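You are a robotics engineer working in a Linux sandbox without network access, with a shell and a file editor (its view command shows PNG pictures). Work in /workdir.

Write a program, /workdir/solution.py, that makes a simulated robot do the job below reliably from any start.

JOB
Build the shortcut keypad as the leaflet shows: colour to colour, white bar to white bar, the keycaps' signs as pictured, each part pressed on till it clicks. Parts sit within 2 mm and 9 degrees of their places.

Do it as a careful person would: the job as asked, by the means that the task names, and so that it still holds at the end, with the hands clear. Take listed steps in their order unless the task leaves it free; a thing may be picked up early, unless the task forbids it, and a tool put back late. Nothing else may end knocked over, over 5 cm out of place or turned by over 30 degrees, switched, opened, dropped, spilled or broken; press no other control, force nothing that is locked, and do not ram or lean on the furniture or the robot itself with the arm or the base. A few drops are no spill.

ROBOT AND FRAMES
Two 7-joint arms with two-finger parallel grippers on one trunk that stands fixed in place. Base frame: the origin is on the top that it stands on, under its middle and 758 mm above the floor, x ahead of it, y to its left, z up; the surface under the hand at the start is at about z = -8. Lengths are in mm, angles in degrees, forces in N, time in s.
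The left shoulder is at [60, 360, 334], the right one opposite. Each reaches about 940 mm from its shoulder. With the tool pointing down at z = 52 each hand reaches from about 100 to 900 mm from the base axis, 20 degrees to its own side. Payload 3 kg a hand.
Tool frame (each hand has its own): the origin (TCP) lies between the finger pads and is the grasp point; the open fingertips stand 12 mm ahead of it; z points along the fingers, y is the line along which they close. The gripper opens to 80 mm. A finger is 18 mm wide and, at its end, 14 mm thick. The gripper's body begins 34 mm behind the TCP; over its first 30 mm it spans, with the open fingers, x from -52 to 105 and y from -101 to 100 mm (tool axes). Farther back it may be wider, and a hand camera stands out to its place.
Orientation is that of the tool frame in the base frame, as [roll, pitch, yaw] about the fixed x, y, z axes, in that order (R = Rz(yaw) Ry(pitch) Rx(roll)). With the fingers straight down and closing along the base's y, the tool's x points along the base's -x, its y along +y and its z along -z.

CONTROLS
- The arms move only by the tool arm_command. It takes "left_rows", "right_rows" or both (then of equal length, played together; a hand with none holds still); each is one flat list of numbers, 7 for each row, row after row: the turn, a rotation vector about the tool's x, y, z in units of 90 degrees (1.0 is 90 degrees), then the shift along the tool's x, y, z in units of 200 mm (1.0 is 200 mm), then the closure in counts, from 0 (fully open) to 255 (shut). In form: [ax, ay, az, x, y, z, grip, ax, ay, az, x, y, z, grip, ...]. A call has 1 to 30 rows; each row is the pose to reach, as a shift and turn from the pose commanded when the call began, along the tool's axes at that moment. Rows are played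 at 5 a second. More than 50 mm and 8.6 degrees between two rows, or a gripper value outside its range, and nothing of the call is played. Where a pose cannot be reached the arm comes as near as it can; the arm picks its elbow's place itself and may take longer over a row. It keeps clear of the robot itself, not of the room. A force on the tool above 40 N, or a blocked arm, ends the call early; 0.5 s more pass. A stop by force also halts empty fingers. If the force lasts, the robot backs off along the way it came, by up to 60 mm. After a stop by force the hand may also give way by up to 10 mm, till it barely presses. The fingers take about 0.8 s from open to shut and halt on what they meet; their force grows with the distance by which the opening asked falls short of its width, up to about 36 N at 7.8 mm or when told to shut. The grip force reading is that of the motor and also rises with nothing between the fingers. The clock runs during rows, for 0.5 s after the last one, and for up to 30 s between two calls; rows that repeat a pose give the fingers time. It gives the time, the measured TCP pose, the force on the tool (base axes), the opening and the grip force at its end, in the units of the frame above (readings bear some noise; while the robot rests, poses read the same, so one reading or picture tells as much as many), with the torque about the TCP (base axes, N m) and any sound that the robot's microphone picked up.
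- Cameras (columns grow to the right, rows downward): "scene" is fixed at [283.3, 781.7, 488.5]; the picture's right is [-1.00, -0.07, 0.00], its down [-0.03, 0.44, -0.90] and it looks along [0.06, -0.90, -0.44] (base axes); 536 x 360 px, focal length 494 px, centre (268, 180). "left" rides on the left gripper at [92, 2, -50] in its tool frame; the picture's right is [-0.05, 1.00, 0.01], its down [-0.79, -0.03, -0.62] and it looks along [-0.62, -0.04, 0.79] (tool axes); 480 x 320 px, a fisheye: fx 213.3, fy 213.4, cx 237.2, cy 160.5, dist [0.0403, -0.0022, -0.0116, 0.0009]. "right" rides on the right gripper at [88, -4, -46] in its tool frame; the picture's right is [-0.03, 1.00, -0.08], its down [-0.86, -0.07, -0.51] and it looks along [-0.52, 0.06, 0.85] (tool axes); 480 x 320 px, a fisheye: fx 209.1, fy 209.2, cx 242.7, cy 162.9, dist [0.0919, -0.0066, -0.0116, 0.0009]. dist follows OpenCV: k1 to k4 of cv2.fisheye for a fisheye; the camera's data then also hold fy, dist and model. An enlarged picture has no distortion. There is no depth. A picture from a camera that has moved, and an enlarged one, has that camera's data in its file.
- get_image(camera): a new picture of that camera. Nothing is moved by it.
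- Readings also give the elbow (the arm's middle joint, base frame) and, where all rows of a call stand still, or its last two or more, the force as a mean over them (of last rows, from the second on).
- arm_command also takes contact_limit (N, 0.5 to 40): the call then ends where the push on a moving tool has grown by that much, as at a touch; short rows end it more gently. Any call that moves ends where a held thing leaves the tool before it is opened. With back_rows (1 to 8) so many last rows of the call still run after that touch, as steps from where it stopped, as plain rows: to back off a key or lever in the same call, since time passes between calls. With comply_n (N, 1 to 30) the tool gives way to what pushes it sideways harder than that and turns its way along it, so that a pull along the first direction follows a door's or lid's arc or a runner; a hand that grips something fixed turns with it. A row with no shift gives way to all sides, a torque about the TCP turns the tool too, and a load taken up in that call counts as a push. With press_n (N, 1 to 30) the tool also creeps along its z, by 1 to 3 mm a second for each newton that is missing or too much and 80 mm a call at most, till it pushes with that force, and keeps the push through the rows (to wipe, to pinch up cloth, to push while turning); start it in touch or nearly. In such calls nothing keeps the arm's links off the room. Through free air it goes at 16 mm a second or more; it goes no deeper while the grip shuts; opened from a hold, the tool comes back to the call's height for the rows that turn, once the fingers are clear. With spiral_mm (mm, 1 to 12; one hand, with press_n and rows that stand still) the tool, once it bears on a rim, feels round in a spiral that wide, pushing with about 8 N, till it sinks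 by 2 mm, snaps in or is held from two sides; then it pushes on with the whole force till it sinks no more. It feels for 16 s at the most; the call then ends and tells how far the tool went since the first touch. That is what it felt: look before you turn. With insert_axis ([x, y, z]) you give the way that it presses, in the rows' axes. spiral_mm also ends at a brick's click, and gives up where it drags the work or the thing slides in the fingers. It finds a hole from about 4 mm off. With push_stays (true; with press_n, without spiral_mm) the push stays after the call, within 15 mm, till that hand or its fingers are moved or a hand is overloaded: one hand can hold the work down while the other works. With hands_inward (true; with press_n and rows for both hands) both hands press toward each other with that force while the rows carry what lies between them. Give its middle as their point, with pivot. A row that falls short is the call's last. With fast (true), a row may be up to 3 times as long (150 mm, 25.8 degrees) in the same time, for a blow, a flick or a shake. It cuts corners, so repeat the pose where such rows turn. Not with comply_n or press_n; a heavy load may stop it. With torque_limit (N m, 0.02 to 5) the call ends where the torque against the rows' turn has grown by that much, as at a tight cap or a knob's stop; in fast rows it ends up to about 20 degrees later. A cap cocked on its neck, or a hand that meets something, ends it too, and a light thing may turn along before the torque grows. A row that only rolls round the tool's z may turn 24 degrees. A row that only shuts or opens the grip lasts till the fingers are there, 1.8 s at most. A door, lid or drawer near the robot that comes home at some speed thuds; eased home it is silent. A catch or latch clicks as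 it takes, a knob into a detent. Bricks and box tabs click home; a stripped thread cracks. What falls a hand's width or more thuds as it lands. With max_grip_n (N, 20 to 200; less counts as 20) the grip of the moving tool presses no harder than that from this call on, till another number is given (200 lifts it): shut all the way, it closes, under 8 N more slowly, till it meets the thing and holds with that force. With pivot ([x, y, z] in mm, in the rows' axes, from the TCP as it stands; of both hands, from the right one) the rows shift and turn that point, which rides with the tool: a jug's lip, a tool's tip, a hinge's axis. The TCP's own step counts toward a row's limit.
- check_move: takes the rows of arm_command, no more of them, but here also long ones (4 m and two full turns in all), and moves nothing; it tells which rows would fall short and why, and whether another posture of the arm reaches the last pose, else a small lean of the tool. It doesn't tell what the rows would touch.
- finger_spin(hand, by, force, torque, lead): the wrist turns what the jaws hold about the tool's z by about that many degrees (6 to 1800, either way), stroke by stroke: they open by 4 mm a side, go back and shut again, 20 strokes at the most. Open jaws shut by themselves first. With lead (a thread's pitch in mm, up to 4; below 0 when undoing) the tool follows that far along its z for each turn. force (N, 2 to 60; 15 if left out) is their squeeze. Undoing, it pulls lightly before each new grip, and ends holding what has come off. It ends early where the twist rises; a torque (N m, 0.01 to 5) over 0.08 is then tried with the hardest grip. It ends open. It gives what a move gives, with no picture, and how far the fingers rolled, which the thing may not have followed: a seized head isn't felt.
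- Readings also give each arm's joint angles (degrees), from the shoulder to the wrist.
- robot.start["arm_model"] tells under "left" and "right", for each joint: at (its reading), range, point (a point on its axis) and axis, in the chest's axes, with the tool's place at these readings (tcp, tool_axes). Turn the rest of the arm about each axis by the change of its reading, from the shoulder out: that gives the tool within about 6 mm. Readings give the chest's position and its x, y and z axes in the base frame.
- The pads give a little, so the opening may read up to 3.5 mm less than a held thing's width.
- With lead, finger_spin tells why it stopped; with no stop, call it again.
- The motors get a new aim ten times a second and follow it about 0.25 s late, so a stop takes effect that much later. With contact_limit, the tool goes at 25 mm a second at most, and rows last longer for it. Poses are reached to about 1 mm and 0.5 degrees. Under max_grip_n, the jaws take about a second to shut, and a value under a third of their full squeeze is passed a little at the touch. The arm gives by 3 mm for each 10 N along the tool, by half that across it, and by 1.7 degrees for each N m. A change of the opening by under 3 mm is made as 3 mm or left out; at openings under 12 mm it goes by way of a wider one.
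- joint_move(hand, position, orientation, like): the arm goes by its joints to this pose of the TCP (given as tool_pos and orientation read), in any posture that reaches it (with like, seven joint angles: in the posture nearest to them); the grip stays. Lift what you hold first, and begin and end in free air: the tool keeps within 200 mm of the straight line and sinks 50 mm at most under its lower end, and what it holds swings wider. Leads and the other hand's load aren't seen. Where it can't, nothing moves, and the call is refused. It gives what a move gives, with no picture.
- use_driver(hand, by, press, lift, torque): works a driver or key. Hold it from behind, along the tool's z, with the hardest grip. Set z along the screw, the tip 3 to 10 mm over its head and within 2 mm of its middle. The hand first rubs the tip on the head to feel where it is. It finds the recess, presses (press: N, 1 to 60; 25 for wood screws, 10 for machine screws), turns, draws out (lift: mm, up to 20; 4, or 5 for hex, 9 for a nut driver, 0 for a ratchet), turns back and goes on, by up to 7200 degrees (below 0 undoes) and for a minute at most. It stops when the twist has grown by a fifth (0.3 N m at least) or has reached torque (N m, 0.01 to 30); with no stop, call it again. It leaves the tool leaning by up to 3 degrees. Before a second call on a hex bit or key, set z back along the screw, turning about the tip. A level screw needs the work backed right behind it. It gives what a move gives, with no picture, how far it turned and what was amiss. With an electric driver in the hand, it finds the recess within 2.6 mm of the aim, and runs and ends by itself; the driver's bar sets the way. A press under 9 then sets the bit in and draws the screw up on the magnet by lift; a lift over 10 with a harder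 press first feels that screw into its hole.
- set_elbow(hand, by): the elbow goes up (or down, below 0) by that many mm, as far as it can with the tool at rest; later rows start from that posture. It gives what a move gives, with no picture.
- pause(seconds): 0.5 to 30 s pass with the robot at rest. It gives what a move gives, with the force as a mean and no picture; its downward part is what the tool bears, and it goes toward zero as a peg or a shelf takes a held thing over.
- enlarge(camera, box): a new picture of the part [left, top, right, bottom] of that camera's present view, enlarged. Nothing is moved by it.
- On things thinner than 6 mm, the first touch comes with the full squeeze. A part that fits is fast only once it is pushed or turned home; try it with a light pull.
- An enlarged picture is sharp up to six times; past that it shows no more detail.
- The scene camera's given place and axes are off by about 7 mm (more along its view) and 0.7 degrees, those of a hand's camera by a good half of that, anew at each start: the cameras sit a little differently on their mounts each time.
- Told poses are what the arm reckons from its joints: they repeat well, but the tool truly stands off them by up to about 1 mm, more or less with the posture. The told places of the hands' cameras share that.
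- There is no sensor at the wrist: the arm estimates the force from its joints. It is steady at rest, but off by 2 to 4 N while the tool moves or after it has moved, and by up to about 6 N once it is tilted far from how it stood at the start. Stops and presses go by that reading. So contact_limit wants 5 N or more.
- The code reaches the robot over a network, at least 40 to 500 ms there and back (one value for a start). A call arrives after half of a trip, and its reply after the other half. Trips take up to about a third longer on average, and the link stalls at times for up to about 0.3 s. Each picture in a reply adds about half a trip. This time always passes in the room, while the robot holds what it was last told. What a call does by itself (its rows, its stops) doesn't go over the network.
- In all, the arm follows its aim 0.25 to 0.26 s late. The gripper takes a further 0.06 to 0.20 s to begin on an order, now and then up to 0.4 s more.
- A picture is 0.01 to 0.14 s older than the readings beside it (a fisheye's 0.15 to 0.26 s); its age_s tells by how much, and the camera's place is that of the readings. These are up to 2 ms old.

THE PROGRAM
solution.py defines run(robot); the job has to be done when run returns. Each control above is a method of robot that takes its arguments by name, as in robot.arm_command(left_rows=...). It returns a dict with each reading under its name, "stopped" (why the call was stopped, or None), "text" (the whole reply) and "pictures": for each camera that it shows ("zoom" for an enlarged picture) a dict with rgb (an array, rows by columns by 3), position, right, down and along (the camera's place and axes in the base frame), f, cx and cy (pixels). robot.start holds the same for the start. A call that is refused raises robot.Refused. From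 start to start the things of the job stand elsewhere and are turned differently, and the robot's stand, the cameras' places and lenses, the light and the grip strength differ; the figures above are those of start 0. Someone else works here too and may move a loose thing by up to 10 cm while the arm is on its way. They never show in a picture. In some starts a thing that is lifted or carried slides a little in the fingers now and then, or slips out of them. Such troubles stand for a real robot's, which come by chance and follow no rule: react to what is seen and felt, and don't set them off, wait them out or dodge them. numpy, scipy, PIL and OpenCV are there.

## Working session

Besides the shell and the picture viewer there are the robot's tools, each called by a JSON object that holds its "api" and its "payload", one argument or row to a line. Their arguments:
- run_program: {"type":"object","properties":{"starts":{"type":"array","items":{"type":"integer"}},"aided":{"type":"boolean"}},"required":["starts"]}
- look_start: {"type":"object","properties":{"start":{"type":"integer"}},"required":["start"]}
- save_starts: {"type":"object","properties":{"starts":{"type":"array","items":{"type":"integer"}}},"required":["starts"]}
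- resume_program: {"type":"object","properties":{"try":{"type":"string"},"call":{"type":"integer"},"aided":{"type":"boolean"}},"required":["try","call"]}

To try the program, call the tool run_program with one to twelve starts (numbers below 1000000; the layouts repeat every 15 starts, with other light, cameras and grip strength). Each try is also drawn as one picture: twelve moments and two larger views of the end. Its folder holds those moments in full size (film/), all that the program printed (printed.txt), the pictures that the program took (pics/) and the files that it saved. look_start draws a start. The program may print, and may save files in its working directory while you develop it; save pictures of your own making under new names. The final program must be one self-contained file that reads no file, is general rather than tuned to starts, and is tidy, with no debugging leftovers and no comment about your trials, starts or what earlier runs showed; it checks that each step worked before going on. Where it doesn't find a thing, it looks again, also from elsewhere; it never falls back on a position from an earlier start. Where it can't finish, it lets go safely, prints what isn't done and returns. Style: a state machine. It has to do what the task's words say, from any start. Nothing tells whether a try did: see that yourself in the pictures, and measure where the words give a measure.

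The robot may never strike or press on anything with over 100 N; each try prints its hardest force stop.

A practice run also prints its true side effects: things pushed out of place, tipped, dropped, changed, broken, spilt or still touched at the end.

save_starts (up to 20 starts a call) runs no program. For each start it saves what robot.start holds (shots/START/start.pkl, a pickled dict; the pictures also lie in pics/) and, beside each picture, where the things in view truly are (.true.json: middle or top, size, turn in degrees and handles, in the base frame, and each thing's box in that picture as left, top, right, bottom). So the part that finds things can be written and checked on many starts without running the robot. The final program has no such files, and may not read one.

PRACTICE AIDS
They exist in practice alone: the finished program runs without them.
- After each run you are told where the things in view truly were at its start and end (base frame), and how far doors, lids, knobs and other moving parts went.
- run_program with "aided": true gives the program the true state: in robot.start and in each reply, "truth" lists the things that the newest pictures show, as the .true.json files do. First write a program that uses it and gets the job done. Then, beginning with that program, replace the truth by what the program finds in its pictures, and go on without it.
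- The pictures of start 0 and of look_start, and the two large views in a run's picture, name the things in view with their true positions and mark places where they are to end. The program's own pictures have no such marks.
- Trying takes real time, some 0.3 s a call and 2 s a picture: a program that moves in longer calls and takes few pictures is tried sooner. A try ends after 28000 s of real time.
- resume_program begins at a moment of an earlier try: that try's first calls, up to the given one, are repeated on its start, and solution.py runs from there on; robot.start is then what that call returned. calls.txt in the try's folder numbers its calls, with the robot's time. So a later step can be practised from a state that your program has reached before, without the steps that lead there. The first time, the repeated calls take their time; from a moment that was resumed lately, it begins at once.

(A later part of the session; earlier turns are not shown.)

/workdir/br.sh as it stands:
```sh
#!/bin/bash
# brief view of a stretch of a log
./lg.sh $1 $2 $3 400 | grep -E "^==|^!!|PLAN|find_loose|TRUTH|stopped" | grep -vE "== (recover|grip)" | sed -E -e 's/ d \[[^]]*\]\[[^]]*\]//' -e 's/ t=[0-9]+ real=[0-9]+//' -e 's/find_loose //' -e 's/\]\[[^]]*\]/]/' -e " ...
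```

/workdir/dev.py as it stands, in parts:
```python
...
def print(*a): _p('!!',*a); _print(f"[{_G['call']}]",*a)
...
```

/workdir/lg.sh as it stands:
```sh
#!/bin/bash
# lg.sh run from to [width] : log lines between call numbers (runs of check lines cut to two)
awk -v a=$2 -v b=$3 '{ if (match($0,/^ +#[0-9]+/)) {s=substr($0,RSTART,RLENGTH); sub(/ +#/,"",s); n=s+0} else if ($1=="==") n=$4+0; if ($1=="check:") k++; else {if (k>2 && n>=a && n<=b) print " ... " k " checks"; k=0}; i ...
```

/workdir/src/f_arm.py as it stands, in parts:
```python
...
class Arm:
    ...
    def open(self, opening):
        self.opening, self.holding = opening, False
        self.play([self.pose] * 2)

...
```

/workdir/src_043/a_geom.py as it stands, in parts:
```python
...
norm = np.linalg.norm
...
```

{"api": "run_program", "payload": {
  "starts": [105,106,107,108,109,110,111,112,113,114]
}}

```text
start 105: the program ran to its end; ended at 862 s after 374 calls; force stops 0; side effects: none; picture: runs/045_start105/film.png
truly, at the start (base frame, mm): keypad case middle [241.0, 143.0, 8.0], turned -107.0 degrees; red key switch middle [150.0, -74.0, 23.0], turned -109.0 degrees; red keycap middle [281.0, -14.0, 21.0], turned -119.0 degrees; green key switch middle [193.0, -131.0, 23.0], turned 162.0 degrees; green keycap middle [155.0, -26.0, 21.0], turned -110.0 degrees; yellow key switch middle [260.0, -55.0, 23.0], turned 73.0 degrees; yellow keycap middle [202.0, -90.0, 21.0], turned -6.0 degrees; blue key switch middle [132.0, -131.0, 23.0], turned 36.0 degrees; blue keycap middle [236.0, -111.0, 21.0], turned -83.0 degrees; orange key switch middle [168.0, 9.0, 23.0], turned 7.0 degrees; orange keycap middle [206.0, -48.0, 21.0], turned -53.0 degrees; purple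 key switch middle [223.0, -13.0, 23.0], turned 19.0 degrees; purple keycap middle [251.0, -152.0, 21.0], turned -170.0 degrees; volume knob middle [132.0, -166.0, 23.0], turned 83.0 degrees; volume knob middle [176.0, -199.0, 23.0], turned -13.0 degrees; display middle [242.0, -206.0, 22.0], turned 84.0 degrees
truly, at the end (base frame, mm): keypad case middle [241.0, 143.0, 8.0], turned -107.0 degrees; red key switch middle [261.0, 193.0, 14.0], turned -107.0 degrees; red keycap middle [281.0, -14.0, 21.0], turned -119.0 degrees; green key switch middle [252.0, 163.0, 14.0], turned -107.0 degrees; green keycap middle [155.0, -27.0, 21.0], turned -110.0 degrees; yellow key switch middle [242.0, 133.0, 14.0], turned -107.0 degrees; yellow keycap middle [202.0, -90.0, 21.0], turned -6.0 degrees; blue key switch middle [132.0, -131.0, 23.0], turned 36.0 degrees; blue keycap middle [236.0, -111.0, 21.0], turned -83.0 degrees; orange key switch middle [168.0, 9.0, 23.0], turned 7.0 degrees; orange keycap middle [206.0, -48.0, 21.0], turned -53.0 degrees; purple key switch middle [149.0, -80.0, 23.0], turned -60.0 degrees; purple keycap middle [251.0, -152.0, 21.0], turned -170.0 degrees; volume knob middle [132.0, -166.0, 23.0], turned 83.0 degrees; volume knob middle [176.0, -199.0, 23.0], turned -13.0 degrees; display middle [290.0, 151.0, 13.0], turned -107.0 degrees
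[249] Setback in carry: stopped in row 28 (right hand): the held thing left the tool; the commanded pose is now the measured one
[293] Setback in approach: the purple switch is not where it was
[334] Setback in approach: the purple switch is not where it was
[356] Setback in approach: the purple switch is not where it was
[374] Not fitted: purple switch, orange switch, blue switch, yellow keycap, green keycap, red keycap, purple keycap, orange keycap, blue keycap, knob, knob
['calibrate', 'survey', 'push:red switch', 'survey', 'set_down:purple switch', 'survey', 'survey', 'survey'] pics 97 real 1079

start 106: the program ran to its end; ended at 783 s after 674 calls; force stops 0; side effects: none; picture: runs/045_start106/film.png
truly, at the start (base frame, mm): keypad case middle [321.0, -156.0, 6.0], turned 20.0 degrees; red key switch middle [341.0, -360.0, 21.0], turned 16.0 degrees; red keycap middle [396.0, -362.0, 19.0], turned -97.0 degrees; green key switch middle [354.0, -411.0, 21.0], turned -8.0 degrees; green keycap middle [343.0, -321.0, 19.0], turned 154.0 degrees; yellow key switch middle [385.0, -315.0, 21.0], turned 143.0 degrees; yellow keycap middle [332.0, -452.0, 19.0], turned 9.0 degrees; blue key switch middle [415.0, -388.0, 21.0], turned 40.0 degrees; blue keycap middle [432.0, -417.0, 19.0], turned 1.0 degrees; orange key switch middle [382.0, -431.0, 21.0], turned 39.0 degrees; orange keycap middle [289.0, -376.0, 19.0], turned -13.0 degrees; purple key switch middle [285.0, -345.0, 21.0], turned 8.0 degrees; purple keycap middle [319.0, -399.0, 19.0], turned -16.0 degrees; volume knob middle [316.0, -510.0, 21.0], turned 77.0 degrees; volume knob middle [394.0, -488.0, 21.0], turned 37.0 degrees; display middle [432.0, -472.0,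 21.0], turned 107.0 degrees
truly, at the end (base frame, mm): keypad case middle [319.0, -156.0, 6.0], turned 19.0 degrees; red keycap middle [269.0, -170.0, 22.0], turned 19.0 degrees; green keycap middle [298.0, -160.0, 22.0], turned 19.0 degrees; yellow key switch middle [327.0, -150.0, 13.0], turned 19.0 degrees; yellow keycap middle [327.0, -150.0, 22.0], turned 19.0 degrees; blue key switch middle [282.0, -208.0, 13.0], turned 20.0 degrees; blue keycap middle [282.0, -208.0, 22.0], turned -161.0 degrees; orange key switch middle [311.0, -198.0, 13.0], turned 19.0 degrees; orange keycap middle [311.0, -198.0, 22.0], turned -71.0 degrees; purple key switch middle [340.0, -188.0, 13.0], turned 19.0 degrees; purple keycap middle [340.0, -188.0, 22.0], turned 19.0 degrees; volume knob middle [358.0, -112.0, 20.0], turned 156.0 degrees; volume knob middle [376.0, -165.0, 20.0], turned 57.0 degrees; display middle [285.0, -123.0, 11.0], turned 19.0 degrees; keypad leaflet middle [598.0, -207.0, 116.0], turned -73.0 degrees; keypad parts board middle [355.0, -406.0, 5.0], turned -73.0 degrees
[334] Setback in grip: the way down to the blue switch is blocked
[540] Setback in carry: stopped in row 9 (right hand): the arm was blocked (arm near the robot's body); the commanded pose is now the measured one
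[674] The keypad is built.
['calibrate', 'survey', 'calibrate', 'push:purple switch', 'set_down:blue switch', 'set_down:orange keycap'] pics 158 real 837

start 107: the program ran to its end; ended at 606 s after 571 calls; force stops 0; side effects: none; picture: runs/045_start107/film.png
truly, at the start (base frame, mm): keypad case middle [318.0, 139.0, 8.0], turned 113.0 degrees; red key switch middle [266.0, -127.0, 23.0], turned 80.0 degrees; red keycap middle [347.0, -78.0, 21.0], turned -24.0 degrees; green key switch middle [348.0, -38.0, 23.0], turned 23.0 degrees; green keycap middle [240.0, -27.0, 21.0], turned 101.0 degrees; yellow key switch middle [285.0, 1.0, 23.0], turned 1.0 degrees; yellow keycap middle [288.0, -159.0, 21.0], turned -83.0 degrees; blue key switch middle [241.0, 17.0, 23.0], turned 83.0 degrees; blue keycap middle [250.0, -71.0, 21.0], turned 130.0 degrees; orange key switch middle [348.0, 5.0, 23.0], turned -41.0 degrees; orange keycap middle [230.0, -125.0, 21.0], turned -90.0 degrees; purple key switch middle [285.0, -50.0, 23.0], turned -157.0 degrees; purple keycap middle [297.0, -94.0, 21.0], turned 147.0 degrees; volume knob middle [325.0, -134.0, 23.0], turned -13.0 degrees; volume knob middle [231.0, -161.0, 23.0], turned -87.0 degrees; display middle [332.0, -177.0, 22.0], turned 86.0 degrees
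truly, at the end (base frame, mm): keypad case middle [315.0, 141.0, 8.0], turned 113.0 degrees; red key switch middle [332.0, 93.0, 14.0], turned 113.0 degrees; red keycap middle [332.0, 93.0, 24.0], turned -67.0 degrees; green key switch middle [320.0, 121.0, 14.0], turned 113.0 degrees; green keycap middle [320.0, 121.0, 24.0], turned 113.0 degrees; yellow key switch middle [308.0, 148.0, 14.0], turned 113.0 degrees; yellow keycap middle [308.0, 148.0, 24.0], turned -67.0 degrees; blue key switch middle [368.0, 108.0, 14.0], turned 113.0 degrees; blue keycap middle [368.0, 108.0, 24.0], turned 113.0 degrees; orange key switch middle [356.0, 136.0, 14.0], turned 113.0 degrees; orange keycap middle [356.0, 136.0, 24.0], turned -67.0 degrees; purple key switch middle [344.0, 164.0, 14.0], turned 113.0 degrees; purple keycap middle [344.0, 164.0, 24.0], turned -157.0 degrees; volume knob middle [320.0, 198.0, 22.0], turned 129.0 degrees; volume knob middle [269.0, 176.0, 22.0], turned -94.0 degrees; display middle [284.0, 105.0, 13.0], turned 113.0 degrees
[571] The keypad is built.
['calibrate', 'survey'] pics 153 real 700

start 108: the program ran to its end; ended at 379 s after 241 calls; force stops 0; side effects: none; picture: runs/045_start108/film.png
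truly, at the start (base frame, mm): keypad case middle [260.0, -185.0, 9.0], turned 100.0 degrees; red key switch middle [308.0, -315.0, 24.0], turned 5.0 degrees; red keycap middle [418.0, -397.0, 22.0], turned -143.0 degrees; green key switch middle [371.0, -310.0, 24.0], turned 130.0 degrees; green keycap middle [451.0, -412.0, 22.0], turned -77.0 degrees; yellow key switch middle [335.0, -412.0, 24.0], turned -157.0 degrees; yellow keycap middle [430.0, -291.0, 22.0], turned 135.0 degrees; blue key switch middle [325.0, -371.0, 24.0], turned -46.0 degrees; blue keycap middle [386.0, -432.0, 22.0], turned 132.0 degrees; orange key switch middle [332.0, -442.0, 24.0], turned 86.0 degrees; orange keycap middle [370.0, -344.0, 22.0], turned 88.0 degrees; purple key switch middle [434.0, -343.0, 24.0], turned -159.0 degrees; purple keycap middle [379.0, -376.0, 22.0], turned 100.0 degrees; volume knob middle [339.0, -476.0, 24.0], turned -39.0 degrees; volume knob middle [405.0, -480.0, 24.0], turned -166.0 degrees; display middle [447.0, -469.0, 23.0], turned 100.0 degrees
truly, at the end (base frame, mm): keypad case middle [260.0, -185.0, 9.0], turned 100.0 degrees; red key switch middle [308.0, -315.0, 24.0], turned 5.0 degrees; red keycap middle [418.0, -397.0, 22.0], turned -143.0 degrees; green key switch middle [371.0, -310.0, 24.0], turned 130.0 degrees; green keycap middle [451.0, -412.0, 22.0], turned -77.0 degrees; yellow key switch middle [335.0, -412.0, 24.0], turned -157.0 degrees; yellow keycap middle [430.0, -291.0, 22.0], turned 135.0 degrees; blue key switch middle [325.0, -371.0, 24.0], turned -46.0 degrees; blue keycap middle [403.0, -324.0, 22.0], turned -144.0 degrees; orange key switch middle [332.0, -442.0, 24.0], turned 86.0 degrees; orange keycap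 middle [373.0, -345.0, 22.0], turned 88.0 degrees; purple key switch middle [434.0, -343.0, 24.0], turned -159.0 degrees; purple keycap middle [379.0, -376.0, 22.0], turned 100.0 degrees; volume knob middle [339.0, -476.0, 24.0], turned -39.0 degrees; volume knob middle [405.0, -480.0, 24.0], turned -166.0 degrees; display middle [372.0, -464.0, 26.0], turned 0.0 degrees
[241] Not fitted: display, yellow switch, green switch, red switch, purple switch, orange switch, blue switch, yellow keycap, green keycap, red keycap, purple keycap, orange keycap, blue keycap, knob, knob
['calibrate', 'survey', 'set_down:display', 'calibrate', 'set_down:display', 'set_down:blue keycap'] pics 40 real 417

start 109: the program ran to its end; ended at 666 s after 586 calls; force stops 0; side effects: none; picture: runs/045_start109/film.png
truly, at the start (base frame, mm): keypad case middle [246.0, 77.0, 16.0], turned -30.0 degrees; red key switch middle [337.0, -120.0, 30.0], turned 121.0 degrees; red keycap middle [229.0, -126.0, 28.0], turned -67.0 degrees; green key switch middle [242.0, -164.0, 30.0], turned -176.0 degrees; green keycap middle [241.0, -203.0, 28.0], turned -124.0 degrees; yellow key switch middle [279.0, -119.0, 30.0], turned -158.0 degrees; yellow keycap middle [322.0, -154.0, 28.0], turned 65.0 degrees; blue key switch middle [322.0, -210.0, 30.0], turned -85.0 degrees; blue keycap middle [269.0, -72.0, 28.0], turned 61.0 degrees; orange key switch middle [336.0, -86.0, 30.0], turned 22.0 degrees; orange keycap middle [273.0, -157.0, 28.0], turned -115.0 degrees; purple key switch middle [274.0, -213.0, 30.0], turned 179.0 degrees; purple keycap middle [226.0, -74.0, 28.0], turned -91.0 degrees; volume knob middle [217.0, -259.0, 31.0], turned 32.0 degrees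; volume knob middle [301.0, -244.0, 31.0], turned 48.0 degrees; display middle [346.0, -249.0, 30.0], turned 92.0 degrees
truly, at the end (base frame, mm): keypad case middle [244.0, 81.0, 16.0], turned -30.0 degrees; red key switch middle [201.0, 110.0, 22.0], turned -30.0 degrees; red keycap middle [201.0, 110.0, 31.0], turned 60.0 degrees; green key switch middle [227.0, 95.0, 22.0], turned -30.0 degrees; green keycap middle [227.0, 95.0, 31.0], turned -31.0 degrees; yellow key switch middle [254.0, 79.0, 22.0], turned -30.0 degrees; yellow keycap middle [254.0, 79.0, 31.0], turned -30.0 degrees; blue key switch middle [181.0, 75.0, 22.0], turned -30.0 degrees; blue keycap middle [181.0, 75.0, 31.0], turned -30.0 degrees; orange key switch middle [207.0, 60.0, 22.0], turned -30.0 degrees; orange keycap middle [207.0, 60.0, 31.0], turned -30.0 degrees; purple key switch middle [234.0, 44.0, 22.0], turned -30.0 degrees; purple keycap middle [234.0, 44.0, 31.0], turned -30.0 degrees; volume knob middle [274.0, 32.0, 30.0], turned 60.0 degrees; volume knob middle [302.0, 80.0, 30.0], turned 80.0 degrees; display middle [247.0, 129.0, 21.0], turned -30.0 degrees
[586] The keypad is built.
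['calibrate', 'survey', 'push:red switch', 'push:knob', 'push:knob'] pics 152 real 766

start 110: the program ran to its end; ended at 858 s after 700 calls; force stops 0; side effects: none; picture: runs/045_start110/film.png
truly, at the start (base frame, mm): keypad case middle [258.0, 177.0, 14.0], turned -107.0 degrees; red key switch middle [238.0, -47.0, 29.0], turned 45.0 degrees; red keycap middle [341.0, -19.0, 27.0], turned 15.0 degrees; green key switch middle [244.0, -79.0, 29.0], turned 34.0 degrees; green keycap middle [310.0, -42.0, 27.0], turned -118.0 degrees; yellow key switch middle [311.0, 5.0, 29.0], turned 115.0 degrees; yellow keycap middle [350.0, -102.0, 27.0], turned -172.0 degrees; blue key switch middle [271.0, 63.0, 29.0], turned 57.0 degrees; blue keycap middle [297.0, -94.0, 27.0], turned -96.0 degrees; orange key switch middle [321.0, 42.0, 29.0], turned -139.0 degrees; orange keycap middle [347.0, -69.0, 27.0], turned 94.0 degrees; purple key switch middle [247.0, 0.0, 29.0], turned 152.0 degrees; purple keycap middle [370.0, 26.0, 27.0], turned 126.0 degrees; volume knob middle [227.0, -144.0, 29.0], turned 171.0 degrees; volume knob middle [286.0, -136.0, 29.0], turned -16.0 degrees; display middle [318.0, -156.0, 29.0], turned 76.0 degrees
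truly, at the end (base frame, mm): keypad case middle [258.0, 177.0, 14.0], turned -107.0 degrees; red keycap middle [277.0, 227.0, 30.0], turned 73.0 degrees; green keycap middle [268.0, 196.0, 30.0], turned -107.0 degrees; yellow key switch middle [258.0, 166.0, 20.0], turned -107.0 degrees; yellow keycap middle [258.0, 166.0, 30.0], turned 73.0 degrees; blue key switch middle [238.0, 239.0, 20.0], turned -107.0 degrees; blue keycap middle [238.0, 239.0, 30.0], turned -107.0 degrees; orange key switch middle [228.0, 209.0, 20.0], turned -107.0 degrees; orange keycap middle [228.0, 209.0, 30.0], turned 73.0 degrees; purple keycap middle [219.0, 179.0, 30.0], turned -107.0 degrees; volume knob middle [270.0, 118.0, 28.0], turned -85.0 degrees; volume knob middle [216.0, 135.0, 28.0], turned 59.0 degrees; display middle [306.0, 185.0, 19.0], turned -107.0 degrees; keypad parts board middle [295.0, -51.0, 12.0], turned -101.0 degrees; keypad leaflet middle [558.0, 64.0, 121.0], turned -86.0 degrees; laptop lid middle [348.0, 485.0, 13.0], turned to -0.0 degrees (shut 0.0, open 110.0)
truly, parts that move: laptop lid turns from 0 (shut) to 110 (open) degrees: -0 at the start, -0 to -0 on the way, -0 at the end
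[598] Setback in carry: the case is not where it was
[700] The keypad is built.
['calibrate', 'survey', 'set_down:green switch', 'push:purple switch', 'find_case', 'push:knob', 'push:knob'] pics 167 real 985

start 111: the program ran to its end; ended at 674 s after 566 calls; force stops 0; side effects: none; picture: runs/045_start111/film.png
truly, at the start (base frame, mm): keypad case middle [278.0, 112.0, 10.0], turned -169.0 degrees; red key switch middle [207.0, -164.0, 24.0], turned 147.0 degrees; red keycap middle [289.0, -127.0, 22.0], turned 156.0 degrees; green key switch middle [238.0, -135.0, 24.0], turned -64.0 degrees; green keycap middle [264.0, -181.0, 22.0], turned 44.0 degrees; yellow key switch middle [204.0, -96.0, 24.0], turned 79.0 degrees; yellow keycap middle [312.0, -205.0, 22.0], turned 29.0 degrees; blue key switch middle [258.0, -93.0, 24.0], turned 157.0 degrees; blue keycap middle [306.0, -171.0, 22.0], turned -61.0 degrees; orange key switch middle [207.0, -223.0, 24.0], turned 145.0 degrees; orange keycap middle [263.0, -227.0, 22.0], turned 95.0 degrees; purple key switch middle [202.0, -132.0, 24.0], turned 29.0 degrees; purple keycap middle [288.0, -73.0, 22.0], turned 102.0 degrees; volume knob middle [201.0, -257.0, 24.0], turned -30.0 degrees; volume knob middle [269.0, -259.0, 24.0], turned -159.0 degrees; display middle [319.0, -252.0, 24.0], turned 104.0 degrees
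truly, at the end (base frame, mm): keypad case middle [276.0, 115.0, 10.0], turned -167.0 degrees; red key switch middle [326.0, 123.0, 16.0], turned -167.0 degrees; red keycap middle [326.0, 123.0, 25.0], turned -77.0 degrees; green key switch middle [297.0, 116.0, 16.0], turned -168.0 degrees; green keycap middle [297.0, 116.0, 25.0], turned -167.0 degrees; yellow key switch middle [268.0, 110.0, 16.0], turned -167.0 degrees; yellow keycap middle [268.0, 110.0, 25.0], turned -168.0 degrees; blue key switch middle [317.0, 161.0, 16.0], turned -167.0 degrees; blue keycap middle [317.0, 161.0, 25.0], turned 13.0 degrees; orange key switch middle [288.0, 154.0, 16.0], turned -167.0 degrees; orange keycap middle [288.0, 154.0, 25.0], turned -167.0 degrees; purple key switch middle [259.0, 148.0, 16.0], turned -167.0 degrees; purple keycap middle [259.0, 148.0, 25.0], turned 103.0 degrees; volume knob middle [234.0, 77.0, 23.0], turned 13.0 degrees; volume knob middle [222.0, 130.0, 23.0], turned -145.0 degrees; display middle [305.0, 79.0, 15.0], turned -167.0 degrees
[566] The keypad is built.
['calibrate', 'survey', 'push:display', 'set_down:orange switch'] pics 150 real 772

start 112: the program ran to its end; ended at 769 s after 559 calls; force stops 0; side effects: none; picture: runs/045_start112/film.png
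truly, at the start (base frame, mm): keypad case middle [237.0, 97.0, 14.0], turned -164.0 degrees; red key switch middle [325.0, -141.0, 29.0], turned 19.0 degrees; red keycap middle [306.0, -51.0, 27.0], turned -160.0 degrees; green key switch middle [187.0, -86.0, 29.0], turned 179.0 degrees; green keycap middle [267.0, -27.0, 27.0], turned 56.0 degrees; yellow key switch middle [271.0, -149.0, 29.0], turned 28.0 degrees; yellow keycap middle [238.0, -58.0, 27.0], turned 161.0 degrees; blue key switch middle [219.0, -169.0, 29.0], turned 103.0 degrees; blue keycap middle [198.0, -127.0, 27.0], turned 10.0 degrees; orange key switch middle [295.0, -106.0, 29.0], turned 35.0 degrees; orange keycap middle [175.0, -24.0, 27.0], turned 11.0 degrees; purple key switch middle [230.0, -23.0, 29.0], turned 45.0 degrees; purple keycap middle [255.0, -118.0, 27.0], turned -92.0 degrees; volume knob middle [215.0, -208.0, 29.0], turned -33.0 degrees; volume knob middle [262.0, -191.0, 29.0], turned -165.0 degrees; display middle [307.0, -188.0, 28.0], turned 104.0 degrees
truly, at the end (base frame, mm): keypad case middle [237.0, 97.0, 14.0], turned -164.0 degrees; red key switch middle [288.0, 107.0, 20.0], turned -164.0 degrees; red keycap middle [288.0, 107.0, 30.0], turned -164.0 degrees; green keycap middle [258.0, 99.0, 30.0], turned -164.0 degrees; yellow key switch middle [229.0, 91.0, 20.0], turned -164.0 degrees; yellow keycap middle [229.0, 91.0, 30.0], turned -164.0 degrees; blue keycap middle [277.0, 146.0, 30.0], turned -165.0 degrees; orange key switch middle [248.0, 138.0, 20.0], turned -164.0 degrees; orange keycap middle [248.0, 138.0, 30.0], turned 106.0 degrees; purple keycap middle [218.0, 129.0, 30.0], turned -74.0 degrees; volume knob middle [196.0, 56.0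, 28.0], turned -18.0 degrees; volume knob middle [181.0, 109.0, 28.0], turned -150.0 degrees; display middle [269.0, 61.0, 19.0], turned -164.0 degrees; keypad leaflet middle [515.0, 50.0, 137.0], turned -83.0 degrees; keypad parts board middle [249.0, -113.0, 13.0], turned -78.0 degrees
[559] The keypad is built.
['calibrate', 'survey', 'push:orange switch'] pics 148 real 817

start 113: the program ran to its end; ended at 1178 s after 685 calls; force stops 0; side effects: kp cap1 on the floor; picture: runs/045_start113/film.png
truly, at the start (base frame, mm): 
truly, at the end (base frame, mm): keypad case middle [332.0, 96.0, 8.0], turned 19.0 degrees; red key switch middle [282.0, 84.0, 14.0], turned 19.0 degrees; green key switch middle [311.0, 93.0, 14.0], turned 19.0 degrees; yellow key switch middle [339.0, 103.0, 14.0], turned 19.0 degrees; yellow keycap middle [339.0, 103.0, 24.0], turned -162.0 degrees; blue key switch middle [295.0, 46.0, 14.0], turned 19.0 degrees; orange key switch middle [324.0, 56.0, 14.0], turned 19.0 degrees; purple key switch middle [352.0, 65.0, 14.0], turned 19.0 degrees; display middle [299.0, 130.0, 13.0], turned 19.0 degrees; keypad leaflet middle [524.0, -60.0, 133.0], turned -102.0 degrees; keypad parts board middle [274.0, -149.0, 7.0], turned -104.0 degrees; pencil middle [453.0, -369.0, 67.0], turned 82.0 degrees; pencil middle [455.0, -402.0, 68.0], turned -99.0 degrees; pen pot middle [454.0, -385.0, 41.0], turned -92.0 degrees
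truly, parts that move: notebook cover turns from 0 (shut) to 170 (open) degrees: -0 at the start, -0 to -0 on the way, -0 at the end; desk lamp switch slides from 0 (shut) to 2 (open) mm: -0 at the start, -0 to -0 on the way, -0 at the end; small desk drawer slides from 0 (shut) to 340 (open) mm: 0 at the start, 0 to 0 on the way, 0 at the end; wide desk drawer slides from 0 (shut) to 340 (open) mm: 0 at the start, 0 to 0 on the way, 0 at the end; laptop lid turns from 0 (shut) to 110 (open) degrees: -0 at the start, -0 to -0 on the way, -0 at the end
[288] Setback in grip: the way down to the blue switch is blocked
[387] Setback in insert: the green keycap does not go in
[617] Setback in choose: there is no safe way to take the green keycap
[685] Not fitted: green keycap, red keycap, purple keycap, orange keycap, blue keycap, knob, knob
['calibrate', 'survey', 'push:green switch', 'set_down:blue switch', 'survey', 'survey', 'survey', 'survey', 'survey', 'survey', 'survey', 'survey', 'survey', 'survey', 'survey'] pics 281 real 1351

start 114: the program ran to its end; ended at 1537 s after 985 calls; force stops 0; side effects: none; picture: runs/045_start114/film.png
truly, at the start (base frame, mm): keypad case middle [212.0, 258.0, 7.0], turned -162.0 degrees; red key switch middle [296.0, 113.0, 22.0], turned -158.0 degrees; red keycap middle [292.0, -15.0, 20.0], turned 76.0 degrees; green key switch middle [247.0, 81.0, 22.0], turned -86.0 degrees; green keycap middle [238.0, 111.0, 20.0], turned -167.0 degrees; yellow key switch middle [235.0, -31.0, 22.0], turned -134.0 degrees; yellow keycap middle [304.0, 27.0, 20.0], turned 106.0 degrees; blue key switch middle [174.0, 13.0, 22.0], turned -176.0 degrees; blue keycap middle [249.0, -72.0, 20.0], turned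 11.0 degrees; orange key switch middle [247.0, 30.0, 22.0], turned 43.0 degrees; orange keycap middle [196.0, 115.0, 20.0], turned 155.0 degrees; purple key switch middle [301.0, 63.0, 22.0], turned 82.0 degrees; purple keycap middle [181.0, -19.0, 20.0], turned 23.0 degrees; volume knob middle [190.0, -49.0, 22.0], turned -128.0 degrees; volume knob middle [186.0, 79.0, 22.0], turned -169.0 degrees; display middle [293.0, -63.0, 22.0], turned 92.0 degrees
truly, at the end (base frame, mm): keypad case middle [230.0, 235.0, 7.0], turned -146.0 degrees; red key switch middle [276.0, 262.0, 13.0], turned -146.0 degrees; red keycap middle [276.0, 262.0, 23.0], turned -56.0 degrees; green key switch middle [250.0, 244.0, 13.0], turned -146.0 degrees; green keycap middle [250.0, 244.0, 23.0], turned -146.0 degrees; yellow keycap middle [224.0, 226.0, 23.0], turned -146.0 degrees; blue keycap middle [253.0, 296.0, 23.0], turned 34.0 degrees; orange key switch middle [227.0, 278.0, 13.0], turned -146.0 degrees; orange keycap middle [227.0, 278.0, 23.0], turned -146.0 degrees; purple key switch middle [201.0, 261.0, 13.0], turned -146.0 degrees; purple keycap middle [201.0, 261.0, 23.0], turned 36.0 degrees; volume knob middle [203.0, 181.0, 21.0], turned -64.0 degrees; volume knob middle [171.0, 229.0, 21.0], turned -163.0 degrees; display middle [273.0, 210.0, 12.0], turned -146.0 degrees; keypad parts board middle [235.0, 25.0, 5.0], turned -88.0 degrees; keypad leaflet middle [583.0, 119.0, 131.0], turned -85.0 degrees
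[437] Setback in push: the orange switch does not click
[510] Setback in push: the orange switch does not click
[667] Setback in approach: the green keycap is not where it was
[985] The keypad is built.
['calibrate', 'find_case', 'survey', 'push:red switch', 'push:orange switch', 'push:orange switch', 'push:orange switch', 'push:orange switch', 'push:orange switch', 'push:orange switch', 'push:orange switch', 'push:orange switch', 'push:orange switch', 'set_down:blue switch', 'push:blue switch', 'push:yellow keycap', 'survey', 'push:purple keycap', 'push:orange keycap', 'push:blue keycap', 'push:knob'] pics 216 real 1608
```

```bash
cd /workdir && ./br.sh 045_start108 60 241 200 | grep -v "^ v[0-9]* .*\(switch\|knob\|keycap\)" | head -60
```

```text
== touch call 63 right 
== survey call 74 right 
 v15 display q=0.26 [ 327 -375 16] hue 0.00 tilt 0 under 3.6
 v16 display q=0.24 [ 391 -436 19] hue 0.00 tilt 0 under 5.9
 v17 display q=0.93 [ 447 -470 16] hue 0.00 tilt 0 under 3.6
 v18 display q=0.24 [ 341 -466 16] hue 0.00 tilt 0 under 3.6
 v19 display q=0.26 [ 436 -330 16] hue 0.00 tilt 0 under 3.6
 v15 display q=0.20 [ 379 -364 16] hue 0.00 tilt 0 under 3.6
 v18 display q=0.25 [ 406 -468 16] hue 0.00 tilt 0 under 3.6
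 v15 display q=0.26 [ 371 -317 16] hue 0.00 tilt 0 under 3.6
== approach call 87 right display
 PLAN cost 10 right yaw None rest [ 336 -336 16] grasp -0/0 twist -19 radius 403 hand 57 fingers [49 9.33]
 v23 display q=0.94 [ 447 -469 16] hue 0.00 tilt 0 under 3.6
 v24 display q=0.95 [ 447 -469 16] hue 0.00 tilt 0 under 3.6
== set_down call 99 right display
 #103 9r {'contact_limit': 8} [337, -336, 39] Fz 1.9 gap 40 ['stopped in row 8 (right hand): the force on the tool changed by as much as was asked; the commanded pose now l'] [ 77 19 -50 166 84 15 -14
== change_arm call 105 right display
== calibrate call 114 left display
== approach call 141 left display
 PLAN cost 1.6 left yaw 0 rest None grasp 0/-12 twist 23 radius 748 hand 74 fingers [49 5.35]
 v31 display q=0.72 [ 336 -335 17] hue 0.00 tilt 36 under 3.6
== change_arm call 145 left display
== approach call 154 right display
 PLAN cost 13 right yaw None rest [ 372 -468 17] grasp -0/-0 twist 131 radius 282 hand 57 fingers [24 1.75]
 v32 display q=0.58 [ 336 -335 17] hue 0.00 tilt 39 under 3.6
 v33 display q=0.82 [ 337 -335 17] hue 0.00 tilt 38 under 3.6
== set_down call 193 right display
 #197 10r {'contact_limit': 8} [368, -464, 32] Fz 1.8 gap 14 ['stopped in row 10 (right hand): the force on the tool changed by as much as was asked; the commanded pose now '] [ 13 16 -17 161 61 6 -65
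== approach call 199 right display
 PLAN cost 13 right yaw None rest [ 336 -332 17] grasp 0/0 twist -26 radius 325 hand 99 fingers [26 2.86]
 v34 display q=0.89 [ 372 -451 26] hue 0.00 tilt 90 under 3.6
== approach call 204 right display
 PLAN cost 22 right yaw None rest [ 336 -343 30] grasp -1/-0 twist -27 radius 324 hand 99 fingers [19 1.3 ]
 v35 display q=0.88 [ 372 -472 26] hue 0.00 tilt 91 under 3.6
== approach call 208 right display
 PLAN cost 20 right yaw None rest [ 336 -329 30] grasp 0/-0 twist -26 radius 326 hand 99 fingers [24 4.04]
 v36 display q=0.77 [ 375 -451 25] hue 0.00 tilt 89 under 3.6
== approach call 212 right blue keycap
 PLAN cost 23 right yaw None rest [ 404 -324 16] grasp -37/0 twist -117 radius 334 hand 52 fingers [32 7.06]
== set_down call 225 right blue keycap
== approach call 230 right display
 PLAN cost 19 right yaw None rest [ 336 -343 25] grasp 0/-0 twist -27 radius 327 hand 99 fingers [24 13]
 v39 display q=0.91 [ 372 -451 25] hue 0.00 tilt 89 under 3.6
 v40 display q=0.86 [ 368 -450 28] hue 0.00 tilt 90 under 5.9
== finish call 237 right display
!! Not fitted: display, yellow switch, green switch, red switch, purple switch, orange switch, blue switch, yellow keycap, green keycap, red keycap, purple keycap, orange keycap, blue keycap, knob, kn
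```

```bash
cd /workdir && for r in runs/0[3-4]*_start{33,63,93,18,3}; do [ -f $r/log.txt ] && grep -m1 PLAN $r/log.txt | cut -c1-110; done; ./lg.sh 045_start113 345 400 190 | grep -v "settle\|CENTRE\|survey\|find_loose.*q=0.[0-4]"| head -80
```

```text
   PLAN cost 2.7 right yaw 0 rest None grasp -0/12 twist -19 radius 404 hand 44 fingers [49.63  9.54]
   PLAN cost 10.7 right yaw None rest [ 336.28 -335.69   16.12][  0.   0. 180.] grasp -0/0 twist -19 radius 40
   PLAN cost 12.9 right yaw None rest [ 404.77 -325.73   16.33][ 0.  0. 90.] grasp -0/0 twist -19 radius 405 h
 #346 26r [340.3, 102.8, 50.8] Fz -1.4 gap 22.3 [ 83 16 -31 156 39 13 -4]
 find v90 case q=0.95 [311.67 93.06 12.47][-0. -0. 18.6] d [-0.01 -0.05 0.07][-0. -0. 0.] 
 find_held v91 yellow keycap q=0.97 [339.78 102.89 38.35][ -0.8 1.1 -160.5] d [-0.33 0.38 0.54][-0.7 -0.4 0.8] hue 0.17 tilt 1 under 25.8
== align call 348 t=526 real=530 left yellow keycap
 #349 4r [340.1, 102.5, 36.6] Fz -2.1 gap 22.3 
 find v92 case q=0.98 [311.49 93.11 12.58][-0. -0. 18.6] d [-0.15 0.11 0.19][-0. -0. -0.] 
 find_held v93 yellow keycap q=0.92 [340.22 102.38 23.82][ 0.4 -0.3 -162.4] d [ 0.01 0.01 -0.06][ 0.2 0. -0.9] hue 0.06 tilt 0 under 11.4
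 #352 3r [339.9, 102.6, 37.2] Fz -1.8 gap 22.3 
 #353 3r [339.7, 103.6, 37.3] Fz -2.2 gap 22.3 
 #354 3r [339.6, 102.6, 37.1] Fz -2.3 gap 22.3 
== insert call 354 t=535 real=538 left yellow keycap
 #355 7r [340.1, 102.4, 32.8] Fz 3.6 gap 22.1 
== press call 355 t=538 real=541 left yellow keycap
 #356 4r [340.3, 102.4, 32.7] Fz 9.0 gap 22.1 
 #357 4r [340.1, 102.7, 31.7] Fz 12.5 gap 22.3 ['heard: snap'] 
 #358 5r [340.2, 102.7, 31.7] Fz 2.4 gap 22.3 
 #359 2r [340.1, 102.7, 31.7] Fz -1.5 gap 32.2 
 #360 4r [339.9, 102.6, 56.5] Fz -2.1 gap 32.2 
== check call 360 t=546 real=550 left yellow keycap
 find v94 case q=0.99 [311.07 93.13 12.49][-0. -0. 18.7] d [-0.4 0.15 0.1 ][-0. -0. 0.1] 
 STAND yellow keycap 0.27 [ 0.08 -0.17 0.12][-0. -0. -0.8]
== approach call 362 t=546 real=552 left green keycap
 PLAN cost 0.0 left yaw 0 rest None grasp -37/0 twist 49 radius 552 hand 87 fingers [31.96 12.45]
 #365 13r [239.0, -214.4, 99.4] Fz -0.8 gap 32.2 [ 96 31 -24 115 20 38 -9]
 #366 joint_move [ 72 29 1 116 -1 36 5] [129.9, 147.0, 572.0] 
 find_loose v96 green keycap q=0.81 [ 220.57 -168.16 15.92][ 0. 0. 148.6] d [0.42 0.22 0.01][0. 0. 0.2] hue 0.19 tilt 0 under 3.5
 #369 6r [221.1, -168.4, 49.1] Fz -0.5 gap 32.2 [ 72 29 1 126 -2 25 6]
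 find_loose v97 green keycap q=0.87 [ 220.61 -168.47 15.92][ 0. 0. 148.3] d [-0.2 0.24 -0. ][ 0. 0. -0.3] hue 0.13 tilt 0 under 3.5
== grip call 370 t=558 real=563 left green keycap
 #372 10r {'contact_limit': 8} [220.9, -168.6, 29.1] Fz -1.0 gap 32.2 
 #373 2r [221.1, -168.5, 29.0] Fz -0.7 gap 22.3 
 #374 4r [220.9, -168.0, 57.2] Fz -1.9 gap 22.3 
== carry call 374 t=566 real=568 left green keycap
 #376 20r [311.2, 92.4, 49.3] Fz -1.5 gap 22.3 [ 18 14 21 159 -31 9 -128]
 find v98 case q=0.95 [311.11 93.19 12.21][ 0. -0. 18.6] d [ 0.05 0.05 -0.18][ 0. -0. -0.1] 
 find_held v99 green keycap q=0.93 [311.4 92.13 36.32][-0.2 -0.6 18.1] d [-0.47 -0.35 0.54][ 0.1 -0.4 -0.4] hue 0.16 tilt 1 under 23.8
== align call 378 t=571 real=576 left green keycap
 #379 4r [311.4, 93.8, 37.0] Fz -0.5 gap 22.3 
 find v100 case q=0.92 [310.85 93.15 12.55][-0. -0. 18.7] d [-0.25 0.05 0.16][-0. -0. 0.1] 
 find_held v101 green keycap q=0.95 [311.02 93.8 23.97][-0.4 -0.1 18.5] d [-0.01 -0. -0.05][-0.3 0.1 0.5] hue 0.07 tilt 0 under 11.5
 #382 3r [311.9, 93.0, 36.8] Fz -0.8 gap 22.3 
 #383 3r [310.9, 93.2, 37.3] Fz -2.0 gap 22.3 
 #384 3r [311.8, 93.0, 37.5] Fz -1.3 gap 22.3 
== insert call 384 t=580 real=584 left green keycap
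 #385 7r [312.3, 92.1, 34.6] Fz 13.7 gap 22.3 
 #386 5r [311.9, 92.0, 34.4] Fz -0.8 gap 16.3 ['stopped in row 4 (left hand): the held thing left the tool; the commanded pose is now the measured one'] 
 #387 4r [312.1, 92.3, 36.0] Fz -0.7 gap 19.3 ['heard: thud'] 
!! Setback in insert: the green keycap does not go in
== recover call 387 t=585 real=590 left green keycap
 #388 3r [311.9, 92.0, 57.5] Fz -1.8 gap 19.3 
 #391 29r [303.7, 65.0, 304.6] Fz -0.3 gap 79.6 
 find_loose v104 green keycap q=0.64 [497.68 -47.53 0.52][ 94.7 -32.1 -27.6] d [ 20.28 -4.53 -15.38][ 94.7 -32.1 -27.6] hue 0.00 tilt 99 under -19.8
 #397 8r [321.4, 64.0, 304.3] Fz -1.5 gap 79.6 
 #398 joint_move [ 36 -20 1 144 30 68 58] [36.0, 374.9, 658.9] 
 find_loose v106 green keycap q=0.52 [313.51 96.67 12.11][ 0. 0. 18.7] d [ 2.16 10.17 -3.79][ 0. 0. 18.7] hue 0.18 tilt 0 under -0.3
 find_loose v107 green keycap q=0.61 [493.11 -42.49 0.54][ 94.7 -32.4 -27.9] d [ 17.76 -0.99 -15.36][ 94.7 -32.4 -27.9] hue 0.00 tilt 99 under -19.8
```

```bash
cd /workdir && cat > t38.py <<'EOF'
import re,glob,numpy as np,sys,collections
np.set_printoptions(precision=2,suppress=True)
R=[]
num=lambda s:np.array([float(x) for x in re.findall(r'-?\d+\.?\d*',s)])
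for d in sorted(sum((glob.glob('runs/'+p+'*') for p in sys.argv[1:]),[])):
    try: L=open(d+'/log.txt').read().split('\n')
    except: continue
    for i,l in enumerate(L):
        if l.startswith('== insert') and 'CENTRE' in L[i-1] and 'spiral' not in L[i+2]:
            c=re.findall(r'\[([^]]*)\]',L[i-1]); aim=num(c[0]); left=num(c[2]); m=re.findall(r'\[([^]]*)\]',L[i+1]); pos,F=num(m[0]),num(m[1])
            nxt=next(x for x in L[i+1:] if x.startswith('=='))
            R.append((d[5:],l.split()[3],l.split()[-1],left,(pos-aim)[:2],F,nxt.split()[1],int(L[i-1].split('calls')[1].split()[0])))
for kind in('display','switch','keycap','knob'):
    r=[x for x in R if x[2]==kind]; print(kind,len(r),'miss',sum(x[6]!='press' for x in r),'left',np.percentile([np.linalg.norm(x[3]) for x in r],[50,90,99]),'end',np.percentile([np.linalg.norm(x[4]) for x in r],[50,90,99]),'Fz ok',np.percentile([x[5][2] for x in r if x[6]=='press'],[10,50,90,99]),collections.Counter(x[7] for x in r))
for x in R:
    if x[6]!='press': print(*x)
EOF
python t38.py 03[3-9] 04
```

```text
display 43 miss 7 left [0.25 0.6  0.94] end [0.29 0.75 1.18] Fz ok [0.05 1.   2.45 4.  ] Counter({3: 24, 1: 9, 2: 6, 0: 4})
switch 318 miss 70 left [0.28 0.75 1.1 ] end [0.3  0.63 1.06] Fz ok [0.4  2.6  5.86 9.72] Counter({3: 193, 1: 43, 2: 42, 0: 40})
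keycap 224 miss 2 left [0.25 0.72 1.06] end [0.49 0.83 1.06] Fz ok [ 2.3   4.8   7.69 12.51] Counter({3: 138, 0: 42, 1: 23, 2: 21})
knob 93 miss 13 left [0.34 0.87 1.11] end [0.34 0.78 1.96] Fz ok [-0.83  1.05  2.81  4.05] Counter({3: 58, 1: 16, 2: 10, 0: 9})
036_start54 127 display [-0.4   0.45] [-0.4   0.55] [-1.2 -3.4 11.2] align 3
036_start72 229 switch [0.25 0.27] [0.15 0.17] [-3.8 -2.5  8.4] align 3
036_start72 237 switch [-0.02 -0.16] [ 0.68 -0.86] [-1.7 -0.6  8.4] align 2
036_start72 327 switch [0.18 0.52] [0.08 0.52] [-1.4 -2.6  9.4] align 3
036_start72 389 switch [ 0.69 -0.16] [0.69 0.14] [-3.2 -1.5  9.1] align 3
038_start60 581 knob [0.23 0.51] [0.33 0.01] [-0.6  1.7  7. ] align 3
038_start63 333 switch [0.62 0.28] [0.12 0.38] [-3.7  0.9 14.6] align 3
038_start69 315 switch [-0.05 -0.2 ] [-0.05  0.5 ] [-0.6 -4.  11.1] align 2
038_start69 322 switch [-0.02 -0.13] [-0.72  0.07] [-2.9 -3.5  8.8] align 1
038_start69 331 switch [0.3 0.3] [0.4 0.1] [-1.  -3.6  7.7] align 3
038_start69 376 switch [ 0.08 -0.02] [-0.32 -0.02] [-0.2 -0.6  5.4] align 1
038_start69 383 switch [ 0.1  -0.16] [0.1  0.24] [-0.4 -4.6  7.8] align 1
038_start69 655 knob [0.04 0.48] [0.24 0.78] [ 0.6 -3.1  4.8] align 3
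038_start74 136 display [-0.36 -0.46] [-0.56 -0.16] [ 2.8 -1.1 11.8] align 3
038_start76 331 switch [-0.18 -0.15] [-0.28 -0.35] [-0.6  2.1  7.3] align 1
038_start76 338 switch [-0.12  0.2 ] [-0.22  0.3 ] [-1.5  3.5  7.6] align 1
040_start17 207 switch [0.18 0.17] [0.28 0.07] [-2.   2.8 20.6] align 1
040_start17 213 switch [ 0.15 -0.18] [ 0.45 -0.38] [-2.1  2.3 19. ] align 0
040_start17 223 switch [-0.41  0.26] [-0.31  0.16] [-0.5  1.6 -1.2] align 3
040_start17 296 switch [ 0.15 -0.4 ] [ 1.95 -0.3 ] [ 1.7 -0.9 30.7] align 3
040_start17 329 switch [ 0.6 -0.3] [ 0.4 -0.2] [-1.8 -1.  34.1] align 3
040_start17 338 switch [-0.39  0.04] [-0.19  0.04] [-2.7 -0.4 35.9] align 3
040_start17 347 switch [ 0.22 -0.31] [ 5.52 -0.11] [12.6  3.2 27.8] align 3
040_start17 386 switch [ 0.15 -0.47] [0.35 0.03] [-3.4 -0.2 19.1] align 3
040_start17 395 switch [0.82 0.01] [ 0.52 -0.29] [-1.7  0.  20.8] align 3
040_start17 404 switch [-0.04 -1.  ] [ 0.36 -0.5 ] [-1.6  1.1 20.3] align 3
040_start17 438 switch [-0.13  0.15] [0.07 0.45] [-3.1  2.8 19.6] align 0
040_start17 447 switch [ 0.51 -0.16] [ 0.71 -0.26] [-2.4  2.9 20.6] align 3
040_start17 457 switch [-0.19 -0.2 ] [-0.09 -0.1 ] [-3.5  2.9 20.5] align 3
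040_start17 494 switch [-0.04 -0.14] [ 0.06 -0.14] [-1.6  3.1 23.5] align 0
040_start17 501 switch [-0.06  0.22] [0.04 0.22] [-0.8  1.9 23.4] align 1
040_start17 510 switch [ 0.06 -0.26] [ 0.16 -0.26] [ 0.   1.8 24.6] align 3
040_start17 549 switch [-0.06  0.46] [-0.56  0.36] [-0.3  3.8 33.2] align 3
040_start17 558 switch [-0.14  0.59] [0.06 0.59] [-2.8  2.6 33.9] align 3
040_start17 565 switch [-0.01 -0.12] [-0.21 -0.32] [ 0.2  2.5 27.6] align 1
040_start17 604 switch [-0.53  0.44] [-0.23  0.14] [-0.4  1.4 13.5] align 3
040_start17 613 switch [0.15 0.85] [0.05 0.15] [-1.1  3.7 12.9] align 3
040_start17 622 switch [ 0.05 -0.55] [ 0.45 -0.25] [ 0.1  0.8 13.4] align 3
040_start17 1420 knob [0.38 0.15] [0.28 0.55] [-1.7 -4.4  5.9] align 3
040_start17 1429 knob [ 0.77 -0.27] [0.87 0.43] [-1.1 -0.9  5.9] align 3
040_start20 211 switch [-0.26 -0.54] [-0.16 -0.44] [-2.9 -3.9  9.3] align 3
040_start20 451 switch [ 0.33 -0.16] [0.23 0.44] [-2.7 -4.3  6.5] align 3
040_start20 459 switch [0.07 0.1 ] [ 0.77 -0.2 ] [-3.6 -5.5  8.4] align 2
040_start20 466 switch [-0.11  0.2 ] [-0.11  0.3 ] [-2.6 -5.   7.9] align 1
040_start22 1047 keycap [0.17 0.2 ] [ 0.47 -0.5 ] [ 2.8  1.  11. ] align 3
042_start102 667 knob [-0.5  -0.36] [-0.7   1.24] [ 0.  -3.1  9.8] align 3
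042_start104 169 switch [0.1  0.77] [ 0.   -0.03] [-2.6  1.  13.6] align 3
042_start104 303 switch [-0.85 -0.29] [-0.45 -0.99] [-2.1 -1.3  9.9] align 3
042_start104 315 switch [-0.28  0.57] [-0.38 -0.33] [-0.9  1.3 11.4] align 3
042_start90 361 switch [0.29 0.02] [0.29 0.12] [-0.7 -2.   9.3] align 3
042_start91 99 display [0.42 0.27] [-0.18  0.07] [-4.3 -0.6  8.5] align 3
042_start99 128 display [-0.34  0.93] [-0.14  1.33] [-0.5 -3.8 10.2] align 3
042_start99 316 switch [ 0.88 -0.15] [0.28 0.25] [-0.8 -3.   6.7] align 3
042_start99 358 switch [-0.28  0.57] [0.32 0.27] [-0.5 -3.9  6. ] align 3
042_start99 681 knob [0.42 0.36] [0.32 0.16] [ 0.9 -1.9  3.8] align 3
042_start99 689 knob [-0.53  0.76] [-0.43  0.66] [ 0.4 -3.1  6.6] align 3
043_start19 778 switch [0.4  0.16] [-0.1   0.26] [-0.7 -3.2  9.3] align 3
043_start19 787 switch [ 0.02 -0.79] [-0.08 -0.79] [-1.8 -3.  10.9] align 3
043_start21 191 switch [ 0.39 -0.3 ] [ 0.39 -0.4 ] [-1.8  0.4 12.7] align 3
043_start21 200 switch [-0.    0.27] [0.1  0.17] [-1.9  2.4 15.4] align 3
043_start28 654 knob [0.89 0.04] [ 1.79 -0.76] [ 1.  -0.9 10. ] align 3
044_start19 485 switch [0.1  0.17] [0.   0.37] [-1.4 -2.4  7.6] align 1
044_start20 180 display [-0.05  0.2 ] [-0.05 -0.1 ] [-3.  -6.4 12.3] align 1
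044_start20 189 display [0.17 0.06] [0.37 0.36] [-3.7 -6.8 12.5] align 2
044_start20 198 display [-0.24  0.54] [-0.04  0.64] [-3.4 -4.5 10.9] align 3
044_start20 980 knob [-0.01  0.34] [0.49 0.84] [-3.3 -1.3  5.6] align 3
044_start20 990 knob [-0.07  0.05] [0.73 0.35] [-1.7 -1.6  5.9] align 1
044_start26 566 switch [-0.12 -0.21] [ 0.58 -0.01] [-0.3 -3.3  6.9] align 0
044_start29 360 switch [ 0.98 -0.45] [ 0.28 -0.35] [-1.4  5.6 10.3] align 3
045_start107 221 switch [ 0.91 -0.53] [ 0.51 -0.23] [-2.   0.6  9.3] align 3
045_start107 285 switch [0.02 0.03] [ 0.02 -0.27] [-1.6  2.1  9.6] align 0
045_start107 532 knob [0.98 0.07] [2.08 0.37] [ 1.7  1.1 11.2] align 3
045_start107 543 knob [-0.06  0.22] [-0.46  0.12] [-2.5  1.3 11.6] align 2
045_start109 265 switch [ 0.59 -0.05] [0.39 0.05] [-3.2  2.2 10.5] align 3
045_start110 184 switch [0.17 0.43] [-0.03  0.73] [-1.  -3.9  7.5] align 3
045_start110 256 switch [0.08 0.09] [0.28 0.29] [-1.  -2.5  5.8] align 3
045_start110 265 switch [-0.02  0.14] [-0.32  0.34] [-2.3 -2.4  6.9] align 3
045_start110 274 switch [0.55 0.04] [0.45 0.74] [-0.7 -4.6  9.3] align 3
045_start110 365 switch [-0.07  0.08] [-0.17  0.08] [-0.9 -5.5  9.3] align 2
045_start111 158 switch [ 1.23 -0.27] [ 0.53 -0.67] [-2.1  2.4 11.1] align 3
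045_start111 167 switch [-0.72  0.48] [-0.92  0.08] [-6.1  0.3 13.3] align 3
045_start113 123 switch [ 0.64 -0.36] [ 0.54 -0.36] [-1.7  1.8  9.1] align 3
045_start113 384 keycap [ 0.4 -0.1] [ 0.9 -1. ] [ 2.6  2.3 13.7] recover 3
045_start114 159 switch [0.06 0.49] [0.16 0.09] [ 1.4 -3.6  7.6] align 3
045_start114 235 switch [-0.05 -0.17] [-0.05  0.23] [ 0.3 -1.7  6.7] align 2
045_start114 244 switch [-0.35 -0.66] [-0.25 -0.36] [ 0.2 -1.9  9. ] align 3
045_start114 254 switch [ 0.63 -0.65] [ 0.83 -0.35] [ 0.9 -4.4 10.5] align 3
045_start114 309 switch [-0.44  1.07] [-0.04  0.57] [ 1.6 -2.3  9.4] align 3
045_start114 318 switch [0.23 0.06] [-0.07  0.46] [1.3 2.4 5.2] align 3
045_start114 328 switch [-0.26  0.12] [0.04 0.42] [ 3.2 -2.3  7. ] align 3
045_start114 578 switch [0.15 0.08] [-0.05  0.28] [ 1.  -1.3  8.2] align 2
045_start114 946 knob [-0.05  0.7 ] [-0.35  1.3 ] [0.1 0.6 6.7] align 3
```

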